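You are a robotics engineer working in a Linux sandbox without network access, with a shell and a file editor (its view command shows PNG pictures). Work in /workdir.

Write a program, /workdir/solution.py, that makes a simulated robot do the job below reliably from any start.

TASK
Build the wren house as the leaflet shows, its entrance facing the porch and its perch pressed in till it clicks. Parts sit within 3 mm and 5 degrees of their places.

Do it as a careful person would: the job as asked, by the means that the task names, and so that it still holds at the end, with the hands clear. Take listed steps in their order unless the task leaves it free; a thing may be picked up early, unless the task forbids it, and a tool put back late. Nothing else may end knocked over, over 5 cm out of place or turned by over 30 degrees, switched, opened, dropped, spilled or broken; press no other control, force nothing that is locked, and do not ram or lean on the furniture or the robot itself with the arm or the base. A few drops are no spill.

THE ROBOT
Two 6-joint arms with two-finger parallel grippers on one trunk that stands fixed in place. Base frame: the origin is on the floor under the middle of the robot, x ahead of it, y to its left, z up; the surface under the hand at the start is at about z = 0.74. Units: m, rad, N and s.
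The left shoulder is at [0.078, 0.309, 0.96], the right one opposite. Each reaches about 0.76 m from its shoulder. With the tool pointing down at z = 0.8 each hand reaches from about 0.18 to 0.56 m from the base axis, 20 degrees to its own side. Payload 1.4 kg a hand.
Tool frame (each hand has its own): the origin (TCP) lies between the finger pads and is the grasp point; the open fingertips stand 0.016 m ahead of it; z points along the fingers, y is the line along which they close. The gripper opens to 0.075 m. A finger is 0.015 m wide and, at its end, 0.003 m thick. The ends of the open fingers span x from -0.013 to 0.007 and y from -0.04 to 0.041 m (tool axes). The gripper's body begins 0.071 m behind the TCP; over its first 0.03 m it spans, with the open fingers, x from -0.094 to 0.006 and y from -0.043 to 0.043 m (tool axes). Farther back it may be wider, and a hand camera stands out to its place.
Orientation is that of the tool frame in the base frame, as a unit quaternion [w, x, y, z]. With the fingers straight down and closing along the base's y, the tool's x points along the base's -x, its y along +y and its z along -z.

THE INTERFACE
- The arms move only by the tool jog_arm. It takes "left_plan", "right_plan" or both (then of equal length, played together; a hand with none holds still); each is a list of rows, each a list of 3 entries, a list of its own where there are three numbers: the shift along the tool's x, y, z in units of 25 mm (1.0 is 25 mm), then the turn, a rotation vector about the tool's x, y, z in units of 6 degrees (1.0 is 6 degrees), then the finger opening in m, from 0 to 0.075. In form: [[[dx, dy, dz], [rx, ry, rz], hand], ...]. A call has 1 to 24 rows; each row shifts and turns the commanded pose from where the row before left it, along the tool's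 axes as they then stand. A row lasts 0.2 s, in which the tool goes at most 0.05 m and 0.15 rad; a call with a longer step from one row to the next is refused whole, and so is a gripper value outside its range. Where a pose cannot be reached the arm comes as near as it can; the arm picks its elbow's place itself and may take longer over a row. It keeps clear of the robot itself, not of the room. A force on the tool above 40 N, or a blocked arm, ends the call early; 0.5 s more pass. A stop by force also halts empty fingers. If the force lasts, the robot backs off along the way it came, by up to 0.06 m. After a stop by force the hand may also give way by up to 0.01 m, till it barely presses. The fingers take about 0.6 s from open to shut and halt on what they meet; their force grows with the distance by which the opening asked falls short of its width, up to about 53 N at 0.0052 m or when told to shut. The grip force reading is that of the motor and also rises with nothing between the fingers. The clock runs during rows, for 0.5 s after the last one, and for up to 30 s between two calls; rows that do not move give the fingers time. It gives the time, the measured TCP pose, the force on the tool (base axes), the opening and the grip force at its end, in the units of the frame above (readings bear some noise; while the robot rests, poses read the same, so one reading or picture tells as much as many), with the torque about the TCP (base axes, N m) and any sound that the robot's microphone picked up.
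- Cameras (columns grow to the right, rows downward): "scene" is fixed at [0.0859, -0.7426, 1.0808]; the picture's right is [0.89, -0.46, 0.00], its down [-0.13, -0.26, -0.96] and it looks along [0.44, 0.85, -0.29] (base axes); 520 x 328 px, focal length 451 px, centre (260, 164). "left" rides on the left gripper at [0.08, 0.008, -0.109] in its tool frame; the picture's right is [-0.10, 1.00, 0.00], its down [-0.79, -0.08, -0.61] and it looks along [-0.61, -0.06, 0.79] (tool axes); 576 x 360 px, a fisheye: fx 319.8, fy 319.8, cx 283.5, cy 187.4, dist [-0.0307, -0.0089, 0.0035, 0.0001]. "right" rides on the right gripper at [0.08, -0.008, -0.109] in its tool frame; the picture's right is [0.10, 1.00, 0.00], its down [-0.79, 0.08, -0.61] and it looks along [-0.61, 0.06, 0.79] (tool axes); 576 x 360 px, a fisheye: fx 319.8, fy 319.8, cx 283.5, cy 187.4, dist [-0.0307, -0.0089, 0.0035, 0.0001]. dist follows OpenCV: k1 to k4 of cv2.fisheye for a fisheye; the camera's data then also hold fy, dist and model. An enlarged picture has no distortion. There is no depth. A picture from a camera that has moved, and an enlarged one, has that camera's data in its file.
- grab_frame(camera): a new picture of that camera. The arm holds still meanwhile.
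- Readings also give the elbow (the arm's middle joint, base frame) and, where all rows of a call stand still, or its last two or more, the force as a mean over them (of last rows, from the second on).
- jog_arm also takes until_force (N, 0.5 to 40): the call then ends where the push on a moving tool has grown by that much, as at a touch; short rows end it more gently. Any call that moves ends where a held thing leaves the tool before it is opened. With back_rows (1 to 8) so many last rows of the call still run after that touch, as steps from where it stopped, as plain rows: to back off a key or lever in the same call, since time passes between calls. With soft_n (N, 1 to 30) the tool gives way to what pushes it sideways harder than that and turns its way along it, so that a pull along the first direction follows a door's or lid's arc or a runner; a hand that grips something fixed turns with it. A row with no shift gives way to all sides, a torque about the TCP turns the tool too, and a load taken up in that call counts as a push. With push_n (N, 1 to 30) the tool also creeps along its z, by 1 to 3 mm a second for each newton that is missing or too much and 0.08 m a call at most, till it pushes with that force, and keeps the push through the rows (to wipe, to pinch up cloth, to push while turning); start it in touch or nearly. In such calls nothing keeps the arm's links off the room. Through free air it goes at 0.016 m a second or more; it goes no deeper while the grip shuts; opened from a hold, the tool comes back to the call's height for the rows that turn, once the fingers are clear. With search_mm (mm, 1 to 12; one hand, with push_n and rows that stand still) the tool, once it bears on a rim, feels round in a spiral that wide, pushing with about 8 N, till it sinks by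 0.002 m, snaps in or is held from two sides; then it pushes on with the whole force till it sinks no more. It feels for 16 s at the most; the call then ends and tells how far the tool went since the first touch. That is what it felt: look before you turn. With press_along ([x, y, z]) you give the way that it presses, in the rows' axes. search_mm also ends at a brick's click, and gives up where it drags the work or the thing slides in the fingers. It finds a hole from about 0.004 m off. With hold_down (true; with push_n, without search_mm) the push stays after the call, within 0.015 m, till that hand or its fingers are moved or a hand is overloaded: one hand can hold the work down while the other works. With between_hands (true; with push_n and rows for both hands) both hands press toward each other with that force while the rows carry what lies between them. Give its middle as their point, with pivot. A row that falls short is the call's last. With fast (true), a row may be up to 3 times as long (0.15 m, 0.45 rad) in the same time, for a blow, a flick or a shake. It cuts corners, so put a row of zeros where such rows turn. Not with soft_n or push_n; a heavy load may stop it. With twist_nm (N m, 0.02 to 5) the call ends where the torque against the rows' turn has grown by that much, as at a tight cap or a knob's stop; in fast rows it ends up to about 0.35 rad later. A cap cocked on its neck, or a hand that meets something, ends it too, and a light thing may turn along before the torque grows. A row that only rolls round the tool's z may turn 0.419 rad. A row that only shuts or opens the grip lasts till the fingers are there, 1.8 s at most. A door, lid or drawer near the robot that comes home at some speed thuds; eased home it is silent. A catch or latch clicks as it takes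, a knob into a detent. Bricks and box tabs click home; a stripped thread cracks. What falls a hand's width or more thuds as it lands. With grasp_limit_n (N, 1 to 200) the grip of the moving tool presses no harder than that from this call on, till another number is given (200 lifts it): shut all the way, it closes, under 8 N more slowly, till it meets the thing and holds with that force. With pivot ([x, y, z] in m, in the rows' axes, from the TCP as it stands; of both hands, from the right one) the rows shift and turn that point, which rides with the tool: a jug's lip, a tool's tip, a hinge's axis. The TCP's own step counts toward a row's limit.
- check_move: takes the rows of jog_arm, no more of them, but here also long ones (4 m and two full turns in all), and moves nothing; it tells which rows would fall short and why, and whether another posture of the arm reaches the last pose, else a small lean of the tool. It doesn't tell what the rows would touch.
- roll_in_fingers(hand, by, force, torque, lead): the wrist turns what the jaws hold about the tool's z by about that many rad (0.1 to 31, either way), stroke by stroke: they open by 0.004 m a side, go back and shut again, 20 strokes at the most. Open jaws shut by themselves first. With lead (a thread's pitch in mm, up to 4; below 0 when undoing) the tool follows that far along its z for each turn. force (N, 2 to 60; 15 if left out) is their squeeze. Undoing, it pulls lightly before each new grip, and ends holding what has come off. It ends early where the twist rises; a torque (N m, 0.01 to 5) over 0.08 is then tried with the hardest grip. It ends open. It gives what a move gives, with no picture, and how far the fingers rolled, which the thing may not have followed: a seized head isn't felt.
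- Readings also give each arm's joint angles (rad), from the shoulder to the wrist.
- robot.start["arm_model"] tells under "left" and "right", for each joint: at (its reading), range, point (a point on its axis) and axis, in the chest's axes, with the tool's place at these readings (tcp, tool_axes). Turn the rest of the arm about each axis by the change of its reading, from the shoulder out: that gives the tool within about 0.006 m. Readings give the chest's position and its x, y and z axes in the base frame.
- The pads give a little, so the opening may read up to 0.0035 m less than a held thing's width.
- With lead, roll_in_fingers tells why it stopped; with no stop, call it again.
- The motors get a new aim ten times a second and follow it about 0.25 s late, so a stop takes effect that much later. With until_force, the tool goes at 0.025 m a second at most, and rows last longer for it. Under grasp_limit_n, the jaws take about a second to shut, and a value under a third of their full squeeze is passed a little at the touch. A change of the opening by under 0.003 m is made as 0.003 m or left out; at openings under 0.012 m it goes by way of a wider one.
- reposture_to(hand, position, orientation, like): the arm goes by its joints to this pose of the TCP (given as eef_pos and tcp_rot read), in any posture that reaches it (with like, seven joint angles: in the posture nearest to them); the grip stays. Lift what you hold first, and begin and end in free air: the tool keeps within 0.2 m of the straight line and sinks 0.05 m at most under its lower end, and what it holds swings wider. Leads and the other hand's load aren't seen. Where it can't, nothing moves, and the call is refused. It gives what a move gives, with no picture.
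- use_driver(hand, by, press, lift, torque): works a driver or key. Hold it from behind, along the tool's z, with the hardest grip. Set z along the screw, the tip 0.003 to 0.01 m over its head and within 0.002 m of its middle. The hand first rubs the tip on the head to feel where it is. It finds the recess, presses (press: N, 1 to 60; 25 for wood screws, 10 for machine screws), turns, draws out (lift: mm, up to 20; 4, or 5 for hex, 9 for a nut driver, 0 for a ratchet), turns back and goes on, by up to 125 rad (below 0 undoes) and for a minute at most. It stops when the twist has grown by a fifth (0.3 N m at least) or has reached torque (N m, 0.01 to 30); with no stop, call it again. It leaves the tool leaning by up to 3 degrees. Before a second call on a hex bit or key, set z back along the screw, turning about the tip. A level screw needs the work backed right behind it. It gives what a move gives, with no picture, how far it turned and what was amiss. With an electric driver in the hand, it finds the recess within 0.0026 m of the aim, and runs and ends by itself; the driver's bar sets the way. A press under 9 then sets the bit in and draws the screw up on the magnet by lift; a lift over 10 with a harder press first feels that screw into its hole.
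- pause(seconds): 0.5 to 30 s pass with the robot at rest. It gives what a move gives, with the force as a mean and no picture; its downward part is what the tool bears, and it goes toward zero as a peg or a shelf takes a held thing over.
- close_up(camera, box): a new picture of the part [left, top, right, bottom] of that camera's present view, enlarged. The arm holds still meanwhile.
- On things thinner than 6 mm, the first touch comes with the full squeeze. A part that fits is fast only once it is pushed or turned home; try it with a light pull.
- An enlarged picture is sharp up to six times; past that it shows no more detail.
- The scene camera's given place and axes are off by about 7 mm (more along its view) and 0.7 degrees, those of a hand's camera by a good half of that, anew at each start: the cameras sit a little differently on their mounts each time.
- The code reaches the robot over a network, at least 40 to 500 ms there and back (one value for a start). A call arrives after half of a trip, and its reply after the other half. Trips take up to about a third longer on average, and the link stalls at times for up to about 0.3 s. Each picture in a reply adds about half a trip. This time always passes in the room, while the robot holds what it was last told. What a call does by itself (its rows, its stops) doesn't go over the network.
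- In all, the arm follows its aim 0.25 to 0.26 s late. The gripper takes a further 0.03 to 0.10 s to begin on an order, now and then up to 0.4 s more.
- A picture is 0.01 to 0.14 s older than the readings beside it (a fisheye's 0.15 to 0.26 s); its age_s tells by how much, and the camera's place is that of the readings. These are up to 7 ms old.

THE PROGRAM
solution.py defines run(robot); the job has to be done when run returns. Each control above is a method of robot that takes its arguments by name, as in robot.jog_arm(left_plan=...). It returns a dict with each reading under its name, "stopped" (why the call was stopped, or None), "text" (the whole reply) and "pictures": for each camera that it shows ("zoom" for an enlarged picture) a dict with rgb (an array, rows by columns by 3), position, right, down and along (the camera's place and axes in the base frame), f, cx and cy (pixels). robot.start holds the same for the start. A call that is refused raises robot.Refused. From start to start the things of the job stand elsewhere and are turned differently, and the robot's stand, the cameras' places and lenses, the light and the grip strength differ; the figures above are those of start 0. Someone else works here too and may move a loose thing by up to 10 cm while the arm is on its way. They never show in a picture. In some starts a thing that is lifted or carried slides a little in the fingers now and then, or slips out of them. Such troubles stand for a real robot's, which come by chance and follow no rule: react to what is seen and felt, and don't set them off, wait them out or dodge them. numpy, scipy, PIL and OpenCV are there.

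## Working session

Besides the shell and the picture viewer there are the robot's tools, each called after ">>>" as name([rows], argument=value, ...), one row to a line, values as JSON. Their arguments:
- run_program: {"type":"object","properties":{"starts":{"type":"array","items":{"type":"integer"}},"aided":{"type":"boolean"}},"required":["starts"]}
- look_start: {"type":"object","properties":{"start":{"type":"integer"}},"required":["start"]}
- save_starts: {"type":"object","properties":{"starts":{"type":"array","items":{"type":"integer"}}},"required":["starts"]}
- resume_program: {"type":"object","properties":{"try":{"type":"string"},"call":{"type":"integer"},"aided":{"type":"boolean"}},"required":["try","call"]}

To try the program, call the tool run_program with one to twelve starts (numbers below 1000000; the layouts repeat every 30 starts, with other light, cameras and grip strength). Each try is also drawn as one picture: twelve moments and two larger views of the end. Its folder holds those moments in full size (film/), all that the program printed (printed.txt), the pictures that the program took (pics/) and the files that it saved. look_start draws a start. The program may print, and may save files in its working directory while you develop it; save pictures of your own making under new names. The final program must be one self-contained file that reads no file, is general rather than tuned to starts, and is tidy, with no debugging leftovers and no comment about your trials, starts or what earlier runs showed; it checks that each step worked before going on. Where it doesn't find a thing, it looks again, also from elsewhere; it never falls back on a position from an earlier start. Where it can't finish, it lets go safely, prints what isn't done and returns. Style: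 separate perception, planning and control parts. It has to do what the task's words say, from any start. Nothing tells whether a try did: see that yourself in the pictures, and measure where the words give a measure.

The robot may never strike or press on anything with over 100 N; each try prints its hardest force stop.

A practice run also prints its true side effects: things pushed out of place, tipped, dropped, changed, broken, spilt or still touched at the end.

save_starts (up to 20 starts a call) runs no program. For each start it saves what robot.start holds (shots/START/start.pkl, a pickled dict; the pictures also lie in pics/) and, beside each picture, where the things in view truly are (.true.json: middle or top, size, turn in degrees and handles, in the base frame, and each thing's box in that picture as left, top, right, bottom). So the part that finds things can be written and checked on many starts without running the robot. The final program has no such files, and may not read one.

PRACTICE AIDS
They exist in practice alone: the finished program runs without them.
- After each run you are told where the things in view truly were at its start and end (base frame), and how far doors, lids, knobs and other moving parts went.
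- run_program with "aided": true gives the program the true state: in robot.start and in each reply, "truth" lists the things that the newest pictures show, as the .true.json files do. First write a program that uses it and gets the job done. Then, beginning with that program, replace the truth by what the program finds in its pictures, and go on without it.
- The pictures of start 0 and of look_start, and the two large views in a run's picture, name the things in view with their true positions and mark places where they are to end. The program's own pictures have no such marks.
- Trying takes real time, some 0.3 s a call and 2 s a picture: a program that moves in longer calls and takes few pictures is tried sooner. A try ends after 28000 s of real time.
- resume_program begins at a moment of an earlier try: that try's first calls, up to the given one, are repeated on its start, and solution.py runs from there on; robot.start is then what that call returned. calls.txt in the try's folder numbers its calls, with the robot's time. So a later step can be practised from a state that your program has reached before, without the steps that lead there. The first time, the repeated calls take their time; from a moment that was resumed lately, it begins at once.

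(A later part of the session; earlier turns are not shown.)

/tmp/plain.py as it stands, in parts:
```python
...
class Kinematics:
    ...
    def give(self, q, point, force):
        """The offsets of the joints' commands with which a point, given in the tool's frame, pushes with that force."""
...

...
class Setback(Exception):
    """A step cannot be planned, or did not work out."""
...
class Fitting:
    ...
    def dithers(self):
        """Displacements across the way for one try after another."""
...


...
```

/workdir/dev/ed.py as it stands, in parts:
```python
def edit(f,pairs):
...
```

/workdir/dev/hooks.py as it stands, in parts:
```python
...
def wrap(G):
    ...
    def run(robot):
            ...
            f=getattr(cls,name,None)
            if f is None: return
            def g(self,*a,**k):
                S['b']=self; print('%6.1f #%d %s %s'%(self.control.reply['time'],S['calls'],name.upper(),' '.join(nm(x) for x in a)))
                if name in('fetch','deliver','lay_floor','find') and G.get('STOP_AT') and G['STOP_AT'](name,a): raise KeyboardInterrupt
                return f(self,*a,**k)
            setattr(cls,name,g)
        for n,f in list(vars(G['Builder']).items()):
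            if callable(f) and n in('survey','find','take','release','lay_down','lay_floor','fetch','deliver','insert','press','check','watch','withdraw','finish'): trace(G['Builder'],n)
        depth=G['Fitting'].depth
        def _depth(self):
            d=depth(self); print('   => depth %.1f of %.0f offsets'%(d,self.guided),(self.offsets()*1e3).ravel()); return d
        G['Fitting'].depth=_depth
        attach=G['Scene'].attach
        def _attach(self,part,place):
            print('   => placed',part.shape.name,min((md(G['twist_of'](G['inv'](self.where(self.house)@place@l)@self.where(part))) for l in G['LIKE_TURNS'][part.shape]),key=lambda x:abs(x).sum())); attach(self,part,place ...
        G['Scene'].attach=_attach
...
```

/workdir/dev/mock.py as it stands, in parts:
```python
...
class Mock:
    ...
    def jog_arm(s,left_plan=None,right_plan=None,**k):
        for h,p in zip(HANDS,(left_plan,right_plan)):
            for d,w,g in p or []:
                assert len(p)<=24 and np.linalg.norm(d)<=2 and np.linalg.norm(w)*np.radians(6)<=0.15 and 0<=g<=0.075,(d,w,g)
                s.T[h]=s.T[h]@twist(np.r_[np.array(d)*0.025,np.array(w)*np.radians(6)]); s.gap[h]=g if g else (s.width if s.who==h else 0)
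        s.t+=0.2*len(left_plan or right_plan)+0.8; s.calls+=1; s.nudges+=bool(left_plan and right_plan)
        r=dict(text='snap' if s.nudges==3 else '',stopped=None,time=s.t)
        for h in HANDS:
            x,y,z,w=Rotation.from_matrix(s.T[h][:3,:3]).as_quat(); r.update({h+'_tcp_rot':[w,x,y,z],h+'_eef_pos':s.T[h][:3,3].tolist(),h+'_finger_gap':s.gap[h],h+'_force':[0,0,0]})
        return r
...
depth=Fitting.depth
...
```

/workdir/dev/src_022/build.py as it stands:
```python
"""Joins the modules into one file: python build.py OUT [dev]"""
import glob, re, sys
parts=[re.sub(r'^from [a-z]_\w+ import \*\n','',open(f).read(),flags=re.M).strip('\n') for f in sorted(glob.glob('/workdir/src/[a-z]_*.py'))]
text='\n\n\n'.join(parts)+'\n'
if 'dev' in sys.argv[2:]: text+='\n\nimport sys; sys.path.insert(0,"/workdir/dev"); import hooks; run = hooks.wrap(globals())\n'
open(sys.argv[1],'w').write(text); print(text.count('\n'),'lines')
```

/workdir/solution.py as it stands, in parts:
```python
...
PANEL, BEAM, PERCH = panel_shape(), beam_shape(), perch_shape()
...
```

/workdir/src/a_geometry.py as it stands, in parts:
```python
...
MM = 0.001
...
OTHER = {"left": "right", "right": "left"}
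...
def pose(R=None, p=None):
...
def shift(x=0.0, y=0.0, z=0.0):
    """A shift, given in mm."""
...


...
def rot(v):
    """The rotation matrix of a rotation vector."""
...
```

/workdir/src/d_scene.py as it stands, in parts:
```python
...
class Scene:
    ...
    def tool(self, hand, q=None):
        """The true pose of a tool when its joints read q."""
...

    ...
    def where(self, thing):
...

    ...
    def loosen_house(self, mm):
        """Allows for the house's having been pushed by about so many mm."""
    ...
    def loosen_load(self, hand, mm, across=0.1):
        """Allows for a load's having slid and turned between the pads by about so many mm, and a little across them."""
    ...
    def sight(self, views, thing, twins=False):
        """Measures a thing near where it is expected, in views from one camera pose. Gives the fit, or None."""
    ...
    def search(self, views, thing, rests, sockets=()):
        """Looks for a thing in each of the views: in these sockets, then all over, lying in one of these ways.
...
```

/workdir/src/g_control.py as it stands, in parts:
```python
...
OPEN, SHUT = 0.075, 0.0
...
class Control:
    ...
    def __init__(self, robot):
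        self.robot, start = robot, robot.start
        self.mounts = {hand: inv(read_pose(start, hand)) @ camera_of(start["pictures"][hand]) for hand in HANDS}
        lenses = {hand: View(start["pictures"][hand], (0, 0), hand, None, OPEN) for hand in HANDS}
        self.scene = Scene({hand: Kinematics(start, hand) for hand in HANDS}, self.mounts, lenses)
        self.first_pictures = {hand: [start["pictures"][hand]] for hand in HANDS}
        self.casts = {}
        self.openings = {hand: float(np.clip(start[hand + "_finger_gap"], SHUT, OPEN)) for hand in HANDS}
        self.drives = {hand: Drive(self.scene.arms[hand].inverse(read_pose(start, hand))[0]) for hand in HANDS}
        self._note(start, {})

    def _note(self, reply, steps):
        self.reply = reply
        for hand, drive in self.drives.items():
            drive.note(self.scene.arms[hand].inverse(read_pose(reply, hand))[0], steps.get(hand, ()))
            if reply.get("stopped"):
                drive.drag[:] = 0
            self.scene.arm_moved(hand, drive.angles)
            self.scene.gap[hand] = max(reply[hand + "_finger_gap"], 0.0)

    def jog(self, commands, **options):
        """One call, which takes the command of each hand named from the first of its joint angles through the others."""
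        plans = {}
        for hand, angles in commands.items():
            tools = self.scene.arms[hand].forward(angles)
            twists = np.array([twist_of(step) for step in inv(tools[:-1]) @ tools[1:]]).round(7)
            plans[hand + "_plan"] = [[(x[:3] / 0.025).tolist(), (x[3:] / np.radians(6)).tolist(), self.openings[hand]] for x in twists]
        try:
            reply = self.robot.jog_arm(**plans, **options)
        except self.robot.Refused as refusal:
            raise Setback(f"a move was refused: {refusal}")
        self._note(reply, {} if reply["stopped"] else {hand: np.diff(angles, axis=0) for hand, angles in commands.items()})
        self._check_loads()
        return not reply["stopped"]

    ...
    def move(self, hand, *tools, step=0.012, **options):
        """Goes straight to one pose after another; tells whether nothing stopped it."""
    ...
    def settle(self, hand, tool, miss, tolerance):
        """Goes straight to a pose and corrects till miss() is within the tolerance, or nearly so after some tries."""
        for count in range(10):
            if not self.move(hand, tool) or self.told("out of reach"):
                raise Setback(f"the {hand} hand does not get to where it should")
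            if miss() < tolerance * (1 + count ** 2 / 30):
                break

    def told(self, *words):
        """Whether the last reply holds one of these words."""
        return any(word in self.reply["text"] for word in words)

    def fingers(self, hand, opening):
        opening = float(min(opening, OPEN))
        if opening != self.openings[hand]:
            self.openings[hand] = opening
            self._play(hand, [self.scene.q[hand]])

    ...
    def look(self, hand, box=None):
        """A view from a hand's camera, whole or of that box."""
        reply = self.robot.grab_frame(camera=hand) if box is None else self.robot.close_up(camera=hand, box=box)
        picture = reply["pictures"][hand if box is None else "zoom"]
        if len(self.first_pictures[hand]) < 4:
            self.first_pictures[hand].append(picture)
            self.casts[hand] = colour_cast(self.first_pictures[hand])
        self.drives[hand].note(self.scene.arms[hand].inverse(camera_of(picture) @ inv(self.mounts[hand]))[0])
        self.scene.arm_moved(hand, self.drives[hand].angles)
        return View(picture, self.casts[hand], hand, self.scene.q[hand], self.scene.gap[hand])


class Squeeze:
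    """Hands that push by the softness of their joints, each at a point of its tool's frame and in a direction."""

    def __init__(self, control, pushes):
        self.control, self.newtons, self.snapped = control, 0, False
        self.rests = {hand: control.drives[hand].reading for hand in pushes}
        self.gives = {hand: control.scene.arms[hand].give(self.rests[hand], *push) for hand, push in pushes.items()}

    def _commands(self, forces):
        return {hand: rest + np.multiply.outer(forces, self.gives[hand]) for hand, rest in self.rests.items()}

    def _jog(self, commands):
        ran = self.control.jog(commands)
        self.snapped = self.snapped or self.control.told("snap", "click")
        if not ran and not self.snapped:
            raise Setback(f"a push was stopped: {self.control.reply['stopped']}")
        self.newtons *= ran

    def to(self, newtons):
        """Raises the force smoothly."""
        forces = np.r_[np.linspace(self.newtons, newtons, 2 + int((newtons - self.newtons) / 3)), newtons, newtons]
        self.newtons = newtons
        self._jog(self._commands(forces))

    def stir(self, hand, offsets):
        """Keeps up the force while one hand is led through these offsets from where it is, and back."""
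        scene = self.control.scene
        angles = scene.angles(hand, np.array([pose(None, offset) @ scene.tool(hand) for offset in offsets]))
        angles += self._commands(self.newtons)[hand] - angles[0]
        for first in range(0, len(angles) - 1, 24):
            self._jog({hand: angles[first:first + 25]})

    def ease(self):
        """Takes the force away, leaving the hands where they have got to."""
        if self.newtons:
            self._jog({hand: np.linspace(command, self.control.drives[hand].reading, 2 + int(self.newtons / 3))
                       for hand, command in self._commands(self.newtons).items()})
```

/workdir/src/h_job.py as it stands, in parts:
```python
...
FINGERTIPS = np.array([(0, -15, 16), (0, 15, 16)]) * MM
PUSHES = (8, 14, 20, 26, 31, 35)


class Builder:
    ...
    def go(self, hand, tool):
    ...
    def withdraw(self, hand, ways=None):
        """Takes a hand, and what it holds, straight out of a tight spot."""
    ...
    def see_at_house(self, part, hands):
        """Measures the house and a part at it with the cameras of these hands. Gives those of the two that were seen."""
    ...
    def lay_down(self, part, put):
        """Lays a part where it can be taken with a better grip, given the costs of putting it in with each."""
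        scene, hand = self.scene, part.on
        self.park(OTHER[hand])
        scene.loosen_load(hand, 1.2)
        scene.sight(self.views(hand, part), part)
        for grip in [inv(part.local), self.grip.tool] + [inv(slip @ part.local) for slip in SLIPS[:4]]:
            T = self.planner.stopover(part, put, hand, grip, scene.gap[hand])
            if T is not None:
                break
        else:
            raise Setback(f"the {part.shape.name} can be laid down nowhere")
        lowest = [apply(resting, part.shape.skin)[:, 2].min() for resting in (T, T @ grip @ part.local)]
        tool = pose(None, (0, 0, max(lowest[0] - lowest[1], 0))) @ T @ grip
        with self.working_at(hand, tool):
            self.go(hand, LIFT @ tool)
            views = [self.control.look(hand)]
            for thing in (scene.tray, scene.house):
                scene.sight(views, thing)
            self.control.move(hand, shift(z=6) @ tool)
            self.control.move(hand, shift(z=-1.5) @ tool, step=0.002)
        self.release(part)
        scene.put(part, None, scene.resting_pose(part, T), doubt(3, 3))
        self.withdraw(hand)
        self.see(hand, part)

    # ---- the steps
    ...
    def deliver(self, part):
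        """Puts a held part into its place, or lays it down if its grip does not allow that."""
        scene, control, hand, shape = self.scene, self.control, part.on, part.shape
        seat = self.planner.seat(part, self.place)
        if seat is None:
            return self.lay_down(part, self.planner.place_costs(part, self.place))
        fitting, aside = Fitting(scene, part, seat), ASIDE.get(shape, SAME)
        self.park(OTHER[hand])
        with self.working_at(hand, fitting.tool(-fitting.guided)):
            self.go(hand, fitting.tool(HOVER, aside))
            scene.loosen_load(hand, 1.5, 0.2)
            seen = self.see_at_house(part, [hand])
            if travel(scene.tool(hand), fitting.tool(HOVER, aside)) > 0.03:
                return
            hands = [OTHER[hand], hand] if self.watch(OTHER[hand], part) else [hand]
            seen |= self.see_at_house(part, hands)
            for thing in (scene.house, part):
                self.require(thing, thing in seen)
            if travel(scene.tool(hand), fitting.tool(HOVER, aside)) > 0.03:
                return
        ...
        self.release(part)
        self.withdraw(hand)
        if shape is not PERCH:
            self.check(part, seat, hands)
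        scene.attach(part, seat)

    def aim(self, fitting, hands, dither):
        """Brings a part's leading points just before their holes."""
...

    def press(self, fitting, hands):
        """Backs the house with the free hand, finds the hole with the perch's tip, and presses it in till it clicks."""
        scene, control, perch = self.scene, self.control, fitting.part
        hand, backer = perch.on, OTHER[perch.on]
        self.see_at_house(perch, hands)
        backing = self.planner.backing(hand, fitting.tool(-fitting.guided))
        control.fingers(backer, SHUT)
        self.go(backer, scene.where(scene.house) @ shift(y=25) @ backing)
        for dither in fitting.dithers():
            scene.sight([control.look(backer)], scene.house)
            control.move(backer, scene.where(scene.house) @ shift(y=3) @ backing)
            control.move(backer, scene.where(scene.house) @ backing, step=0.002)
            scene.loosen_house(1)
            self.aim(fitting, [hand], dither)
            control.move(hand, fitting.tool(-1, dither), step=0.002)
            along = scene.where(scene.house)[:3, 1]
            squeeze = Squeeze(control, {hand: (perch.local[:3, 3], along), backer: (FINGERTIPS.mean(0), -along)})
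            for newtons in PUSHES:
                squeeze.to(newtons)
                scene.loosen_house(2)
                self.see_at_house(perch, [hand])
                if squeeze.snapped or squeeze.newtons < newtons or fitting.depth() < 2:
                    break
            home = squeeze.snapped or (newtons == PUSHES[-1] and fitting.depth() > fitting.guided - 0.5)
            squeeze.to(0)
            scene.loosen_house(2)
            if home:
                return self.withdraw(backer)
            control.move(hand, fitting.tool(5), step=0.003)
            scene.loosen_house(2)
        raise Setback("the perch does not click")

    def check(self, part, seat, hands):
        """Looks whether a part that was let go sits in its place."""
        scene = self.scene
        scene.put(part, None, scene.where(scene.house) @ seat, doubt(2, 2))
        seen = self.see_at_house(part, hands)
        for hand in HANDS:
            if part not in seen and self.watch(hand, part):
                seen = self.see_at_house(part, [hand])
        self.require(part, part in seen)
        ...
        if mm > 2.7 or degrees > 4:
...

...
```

>>> resume_program(try="024_start134", call=256)

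```text
start 134: the program ran to its end; ended at 787 s after 253 calls; force stops 0; side effects: wren back is still touched; wren perch is still touched; picture: runs/029_start134/film.png
truly, at the start (base frame, m): wren house floor middle [0.475, 0.04, 0.749], turned -149.0 degrees; plain gable middle [0.547, 0.347, 0.828], turned -90.0 degrees; entrance gable middle [0.477, 0.347, 0.828], turned -90.0 degrees; wren house wall middle [0.402, 0.347, 0.803], turned -90.0 degrees; roof panel middle [0.483, -0.153, 0.759], turned -86.0 degrees; wren house wall middle [0.332, 0.347, 0.803], turned -90.0 degrees; roof panel middle [0.474, -0.307, 0.759], turned 79.0 degrees; ridge beam middle [0.354, -0.19, 0.758], turned -2.0 degrees; perch middle [0.423, -0.229, 0.755], turned 53.0 degrees; roof parts board middle [0.452, -0.23, 0.751], turned -92.0 degrees; slotted wall board middle [0.437, 0.347, 0.752], turned -90.0 degrees
truly, at the end (base frame, m): wren house floor middle [0.436, -0.003, 0.749], turned 13.0 degrees; plain gable middle [0.423, 0.056, 0.821], turned 13.0 degrees; entrance gable middle [0.445, -0.041, 0.821], turned 13.0 degrees; roof panel middle [0.485, 0.015, 0.868], turned 13.0 degrees; wren house wall middle [0.385, -0.002, 0.799], turned 103.0 degrees; roof panel middle [0.384, -0.007, 0.868], turned -167.0 degrees; ridge beam middle [0.436, 0.003, 0.892], turned 13.0 degrees; perch middle [0.444, -0.077, 0.801], turned -167.0 degrees; roof parts board middle [0.452, -0.23, 0.751], turned -92.0 degrees; slotted wall board middle [0.437, 0.347, 0.752], turned -90.0 degrees; wren house leaflet middle [0.739, 0.088, 0.873], turned -85.0 degrees
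{(1.5, 7): ['11.3/7,4', '8.2/4,2', '8.7/3,3', '8.0/2,1'], (1.5, 10): ['11.0/5,3', '13.0/10,4', '9.1/3,2', '8.3/2,0'], (3, 10): ['11.8/8,2', '9.6/4,4', '8.6/3,2', '16.7/9,6']} False (np.float64(119.66213475868092), np.float64(34.36296822603418))
```

```bash
cd /workdir; grep -v "floor ok" runs/029_start134/log.txt | awk '/depth/{n++} n<5' | cut -c1-130 | tail -42; grep depth runs/029_start134/log.txt | cut -c7-60 | tr -s ' ' | tr '\n' ';' | sed 's/of 9 offsets//g' | cut -c1-900
```

```text
       l p[440.1  69.2 943.7] lag[ 0.9 -1.8 -0.9 -0.1  0.1 -0. ] F[-1.4  0.6 -0.7] gap 0.0   
       l p[323.2 174.  801.6] lag[ 2.  -0.5  1.3  0.3  0.2 -0.6] F[0.5 1.5 1.3] gap 0.0   
       l p[323.1 174.  801.6] lag[ 2.1 -0.5  1.2  0.3  0.2 -0.6] F[0.1 0.3 1.1] gap 0.0   
       l p[340.4 161.1 800.5] lag[-0.1  0.7 -0.3  0.2 -0.2 -0.5] F[-0.7  0.4  1.8] gap 0.0   
       l p[341.3 158.3 801.1] lag[ 0.9  0.3 -0.2 -0.1  0.4 -0.6] F[-2.   1.6  0.7] gap 0.0   
       r p[450.1  40.6 809.6] lag[ 0.5  2.  -1.3 -0.4 -0.2  0.1] F[-2.8 -0.6  0.9] gap 10.6   
       r p[449.1  39.7 807.2] lag[-0.  -0.2  0.1 -0.1 -0.1 -0.1] F[-2.2  0.2  0.8] gap 10.6   
       r p[447.5  42.1 807.4] lag[-0.2  0.3  0.1 -0.   0.  -0.1] F[ 1.9  0.2 -1.7] gap 10.6   
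       l p[341.8 157.7 801.1] lag[-0.2 -0.2  0.5 -0.2  0.1 -0.1] F[-3.6  3.2 -0.1] gap 0.0   
       r p[446.8  42.8 808.1] lag[ 1.1  0.4 -0.  -0.2  0.1 -0.1] F[ 2.4 -1.7 -0.4] gap 10.6   
       r p[444.   42.4 808.5] lag[ 3.3 -1.5 -0.5 -0.2  0.1 -0.5] F[3.7 0.  0.7] gap 10.6   
       r p[444.4  44.7 807.6] lag[ 3.6 -0.3  1.6  0.3  0.4 -0.1] F[-0.6 -1.3 -0.9] gap 10.6   
       l p[347.3 158.1 802.4] lag[-4.6 -1.8  0.7 -0.  -0.7  1. ] F[-5.1  5.  -0.5] gap 0.0   
       r p[440.7  45.  808.3] lag[ 3.3 -1.8 -0.2  0.3  0.9  0.2] F[ 5.1 -4.1 -1. ] gap 10.6   
       l p[346.9 158.  803. ] lag[ 0.4 -0.5 -0.3 -0.2  0.3 -0.2] F[-1.4  0.6 -1.3] gap 0.0   
       r p[441.9  44.2 807.8] lag[-1.5 -0.  -0.2  0.3 -0.6 -0.3] F[-1.6 -1.2 -1.6] gap 10.6   
   => depth 11.3 of 9 offsets [ 2.3 -0.3 -1.9]
       r p[447.2  31.2 808.2] lag[ 3.  -2.9  1.9  0.5  0.7  0.2] F[ 1.   1.4 -3. ] gap 10.6   
         v010r sight floor FAIL 0.63/114  
   => depth 4.9 of 9 offsets [-4.1  0.3 -0.8]
       r p[456.   23.5 811.4] lag[-0.6  1.8 -0.9 -0.6 -0.1 -0.2] F[ 1.8  1.  -1.8] gap 10.6   
   => depth -12.2 of 9 offsets [-21.2  -3.9   4. ]
       l p[351.1 155.3 799.3] lag[-1.4  0.7 -0.4 -0.1 -0.7 -0.4] F[-1.2  0.4  0.3] gap 0.0   
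       l p[349.7 151.3 799. ] lag[ 2.3  0.9  0.3 -0.2  0.5 -0.2] F[-1.7  1.8 -0.4] gap 0.0   
         v016r sight floor FAIL 1.00/26  
       r p[452.6  30.8 808.4] lag[ 1.5  0.  -0.4 -0.4  0.2 -0.1] F[-1.9 -1.5 -0.3] gap 10.6   
       r p[453.8  30.9 807.1] lag[ 0.2  0.3  0.5  0.1  0.3 -0.1] F[-2.  -0.8  1.1] gap 10.6   
       r p[452.   32.  805.6] lag[-1.1 -0.8  1.   0.1 -0.2  0.2] F[ 2.2  0.7 -1.1] gap 10.6   
       l p[350.4 151.2 798.8] lag[-0.6  0.1  0.2 -0.1  0.1 -0.2] F[-4.   2.5  0.1] gap 0.0   
       r p[451.1  32.9 806.1] lag[ 1.4  0.2  0.2 -0.   0.1 -0.1] F[ 3.4 -0.5 -0.9] gap 10.6   
       r p[446.4  31.4 807.7] lag[ 4.8 -2.9 -2.  -0.2  0.  -0.3] F[ 3.3 -0.3  0.7] gap 10.6   
       r p[449.   34.6 807.3] lag[ 4.1  0.4  0.3  0.2  0.2 -0.2] F[-2.3 -0.9 -1.6] gap 10.6   
       l p[355.6 151.  800. ] lag[-2.9 -0.9  0.9  0.1 -0.4  1. ] F[-6.3  5.2 -0.8] gap 0.0   
       r p[445.6  35.8 808.3] lag[ 3.7 -0.9  0.1  0.2  1.   0.4] F[ 3.8 -4.6 -1.2] gap 10.6   
       l p[355.7 150.9 800.1] lag[ 0.  -0.2  0.   0.1  0.3 -0. ] F[-2.5  2.2  0. ] gap 0.0   
       r p[446.9  34.9 806.4] lag[-2.3 -0.7  0.9  0.1 -0.8 -0.1] F[-1.8 -2.3 -1.4] gap 10.6   
   => depth 11.0 of 9 offsets [ 2.  -1.1 -1.9]
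       r p[449.7  20.4 805.3] lag[ 3.5 -3.   1.5  0.6  0.7  0.1] F[ 1.   2.5 -3.6] gap 10.6   
         v019r sight floor FAIL 0.46/85  
depth 11.3  [ 2.3 -0.3 -1.9];depth 4.9  [-4.1 0.3 -0.8];depth -12.2  [-21.2 -3.9 4. ];depth 11.0  [ 2. -1.1 -1.9];depth -2.3  [-11.3 1.2 1.5];depth 11.8  [ 2.8 -0.5 -1.8];depth 1.2  [-7.8 0.7 3.3];depth -5.4  [-14.4 -5.7 6.3];depth 8.2  [-0.8 -0.2 -2. ];depth -2.3  [-11.3 1. 1.6];depth 13.0  [ 4. -0.1 -1.7];depth -1.4  [-10.4 -2.8 7.1];depth -5.3  [-14.3 -4.2 2.6];depth 9.6  [ 0.6 -1.2 -1.9];depth -2.7  [-11.7 1.7 1.3];depth 8.7  [-0.3 -0.6 -1.8];depth -1.8  [-10.8 0.8 2.1];depth -2.4  [-11.4 -0.5 0.2];depth 9.1  [ 0.1 -1.4 -1.8];depth -2.2  [-11.2 0.7 1. ];depth 8.6  [-0.4 -0.3 -1.6];depth 3.9  [-5.1 -0.6 -0.5];depth -7.9  [-16.9 -1.7 1.4];depth 8.0  [-1. -0. -2.1];depth 2.9  [-6.1 -1. -1.9];depth -8.4  [-17.4 -1.8 1.7];depth 8.3  [-0.7 -0.2 -2.2];depth 0.3  [-8.7 -0.2 -0.9];depth -7.8  [-16.8 -0.2 1.7];depth 16.7  [ 7.7 -0.2 -2.3];depth -4.2  [-13.2 3.3 7.6];
```

View /workdir/runs/029_start134/film.png

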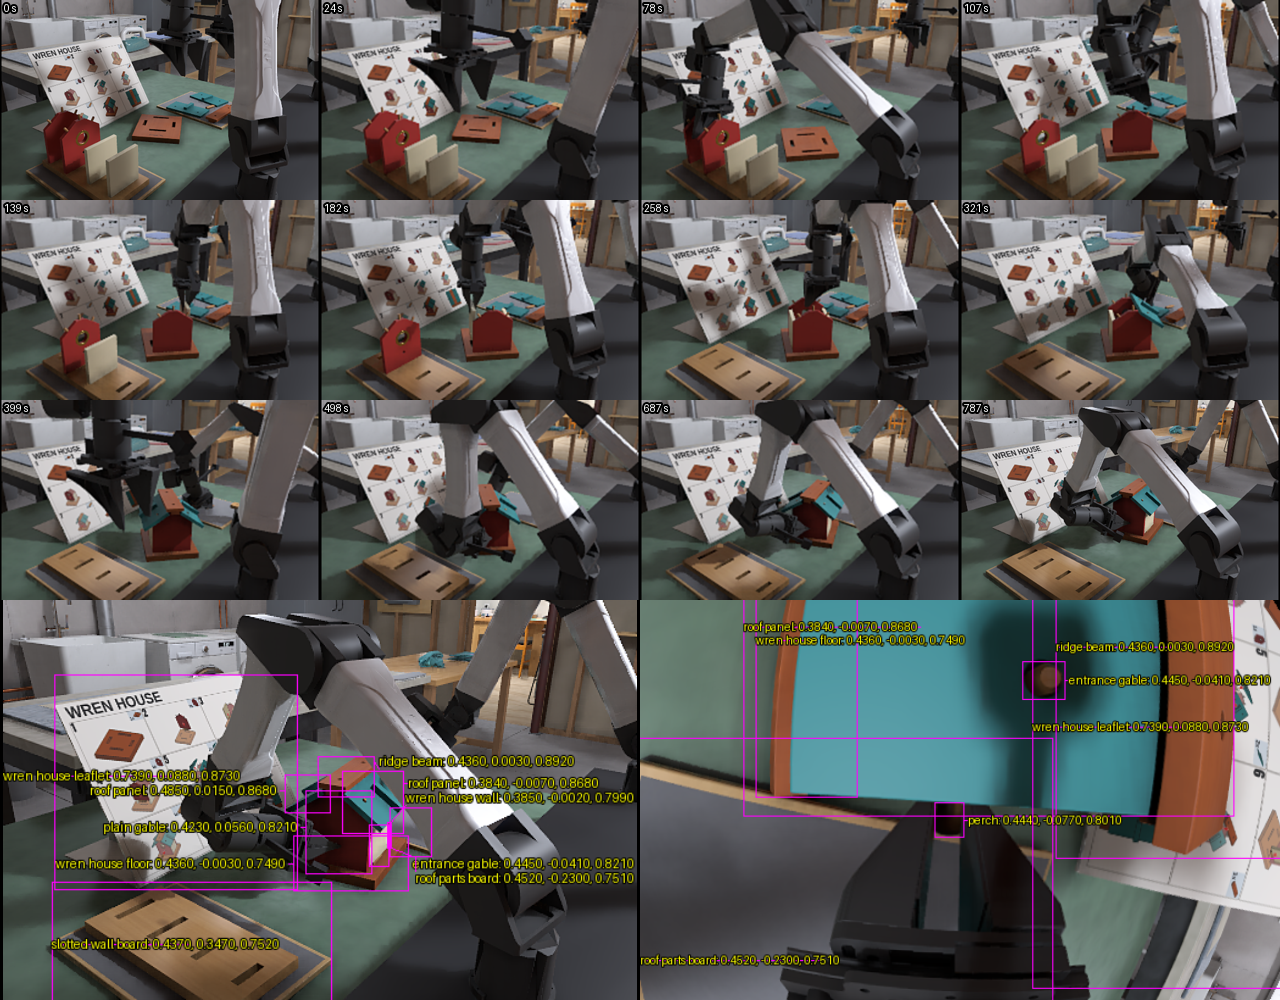

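```bash
cd /workdir/dev; python - <<'E'
from ed import edit
edit('g_control.py',[(('class Squeeze:',None),'''class Squeeze:
    """Hands that push by the softness of their joints, each at a point of its tool's frame and in a direction."""

    def __init__(self, control, pushes):
        self.control, self.newtons = control, 0
        self.rests = {hand: control.drives[hand].reading for hand in pushes}
        self.gives = {hand: control.scene.arms[hand].give(self.rests[hand], *push) for hand, push in pushes.items()}

    def _commands(self, forces):
        return {hand: rest + np.multiply.outer(forces, self.gives[hand]) for hand, rest in self.rests.items()}

    def _jog(self, commands):
        if not self.control.jog(commands):
            self.newtons = 0
            if not self.control.clicked:
                raise Setback(f"a push was stopped: {self.control.reply['stopped']}")

    def to(self, newtons):
        """Raises the force smoothly."""
        forces = np.r_[np.linspace(self.newtons, newtons, 2 + int((newtons - self.newtons) / 3)), newtons, newtons]
        self.newtons = newtons
        self._jog(self._commands(forces))

    def stir(self, hand, offsets):
        """Keeps up the force while one hand is led through these offsets, which begin and end with none."""
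        scene = self.control.scene
        angles = scene.angles(hand, np.array([pose(None, offset) @ scene.tool(hand) for offset in offsets]))
        angles += self._commands(self.newtons)[hand] - angles[0]
        for first in range(0, len(angles) - 1, 24):
            self._jog({hand: angles[first:first + 25]})

    def ease(self):
        """Takes the force away, leaving the hands where they have got to."""
        if self.newtons:
            self._jog({hand: np.linspace(command, self.control.drives[hand].reading, 2 + int(self.newtons / 3))
                       for hand, command in self._commands(self.newtons).items()})
'''),
("        self.casts = {}\n","        self.casts, self.clicked = {}, False\n"),
("""        self.reply = reply
        for hand, drive""","""        self.reply = reply
        self._listen(reply)
        for hand, drive"""),
("""    def jog(self, commands""","""    def _listen(self, reply):
        self.clicked = self.clicked or bool(re.search("heard:.*(snap|click)", reply.get("text", "")))

    def jog(self, commands"""),
("""or self.told("out of reach"):""","""or "out of reach" in self.reply["text"]:"""),
(('    def told(self','    def fingers'),''),
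("""        picture = reply["pictures"][hand if""","""        self._listen(reply)
        picture = reply["pictures"][hand if"""),
])
edit('h_job.py',[("PUSHES = (8, 14, 20, 26, 31, 35)\n","""SPIRAL = np.array([np.interp(k, (0, 36, 48), (0, 7.5 * MM, 0)) * rot((0, 0.65 * k, 0))[:, 0] for k in range(49)])
"""),
(('    def press(self','    def check('),'''    def press(self, fitting, hands):
        """Backs the house with the free hand, finds the hole with the perch's tip, and presses it in till it clicks."""
        scene, control, perch = self.scene, self.control, fitting.part
        hand, backer = perch.on, OTHER[perch.on]
        self.see_at_house(perch, hands)
        backing = self.planner.backing(hand, fitting.tool(-fitting.guided))
        control.fingers(backer, SHUT)
        self.go(backer, scene.where(scene.house) @ shift(y=25) @ backing)
        control.clicked = False
        for dither in fitting.dithers():
            scene.sight([control.look(backer)], scene.house)
            control.move(backer, scene.where(scene.house) @ shift(y=3) @ backing)
            control.move(backer, scene.where(scene.house) @ backing, step=0.002)
            scene.loosen_house(1)
            self.aim(fitting, [hand], dither)
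            control.move(hand, fitting.tool(-1, dither), step=0.002)
            self.push(perch, (1.5, 7), SPIRAL)
            if fitting.depth() > 2:
                self.push(perch, (13, 18, 23, 27))
            if control.clicked:
                return self.withdraw(backer)
            control.move(hand, fitting.tool(6), step=0.003)
            scene.loosen_house(3)
        raise Setback("the perch does not click")

    def push(self, perch, forces, stirring=None):
        """Squeezes the house between the perch and the other hand with one force after another till it clicks, under
        the first of them stirring the perch through these offsets in the floor's frame; then eases off and looks."""
        scene, hand, axes = self.scene, perch.on, self.scene.where(self.scene.house)[:3, :3]
        squeeze = Squeeze(self.control, {hand: (perch.local[:3, 3], axes[:, 1]), OTHER[hand]: (FINGERTIPS.mean(0), -axes[:, 1])})
        for newtons in forces:
            if not self.control.clicked:
                squeeze.to(newtons)
            if stirring is not None and newtons == forces[0]:
                squeeze.stir(hand, stirring @ axes.T)
        squeeze.ease()
        scene.loosen_house(3)
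        scene.loosen_load(hand, 0.7)
        self.see_at_house(perch, [hand])

''')])
E
head -30 ../src/a_geometry.py; sed -i "s/'press','check'/'press','push','check'/" hooks.py; sed -i "s/text='snap' if/text='heard: snap' if/; s/s.nudges==3/s.nudges==4/" mock.py
```

```text
from contextlib import contextmanager
from functools import lru_cache
from itertools import permutations

import cv2
import numpy as np
from scipy.ndimage import gaussian_filter1d
from scipy.sparse.csgraph import dijkstra
from scipy.spatial import ConvexHull
from scipy.spatial.distance import cdist
from scipy.spatial.transform import Rotation

# ======================================================================================================================
# Geometry. Poses are 4 x 4 matrices in metres; a twist is a shift followed by a rotation vector.
# ======================================================================================================================

MM = 0.001
HANDS = ("left", "right")
OTHER = {"left": "right", "right": "left"}
SAME = np.eye(4)


def unit(v):
    v = np.asarray(v, float)
    return v / np.linalg.norm(v, axis=-1, keepdims=True)


def pose(R=None, p=None):
    T = np.eye(4)
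    if R is not None:
```

```bash
cd /workdir/dev; python - <<'E'
from ed import edit
edit('a_geometry.py',[("from contextlib","import re\nfrom contextlib")])
edit('h_job.py',[("                return self.withdraw(backer)\n","                return\n"),
("""        self.withdraw(hand)
        if shape is not PERCH:
            self.check""","""        if shape is not PERCH:
            self.withdraw(hand)
            self.check""")])
E
python mock.py 3 19; cd ../src; python build.py ../solution.py dev
```

```text
3 left [] sim 482 calls 261 pics 95 cpu 14
19 left [] sim 453 calls 236 pics 90 cpu 25
2430 lines
```

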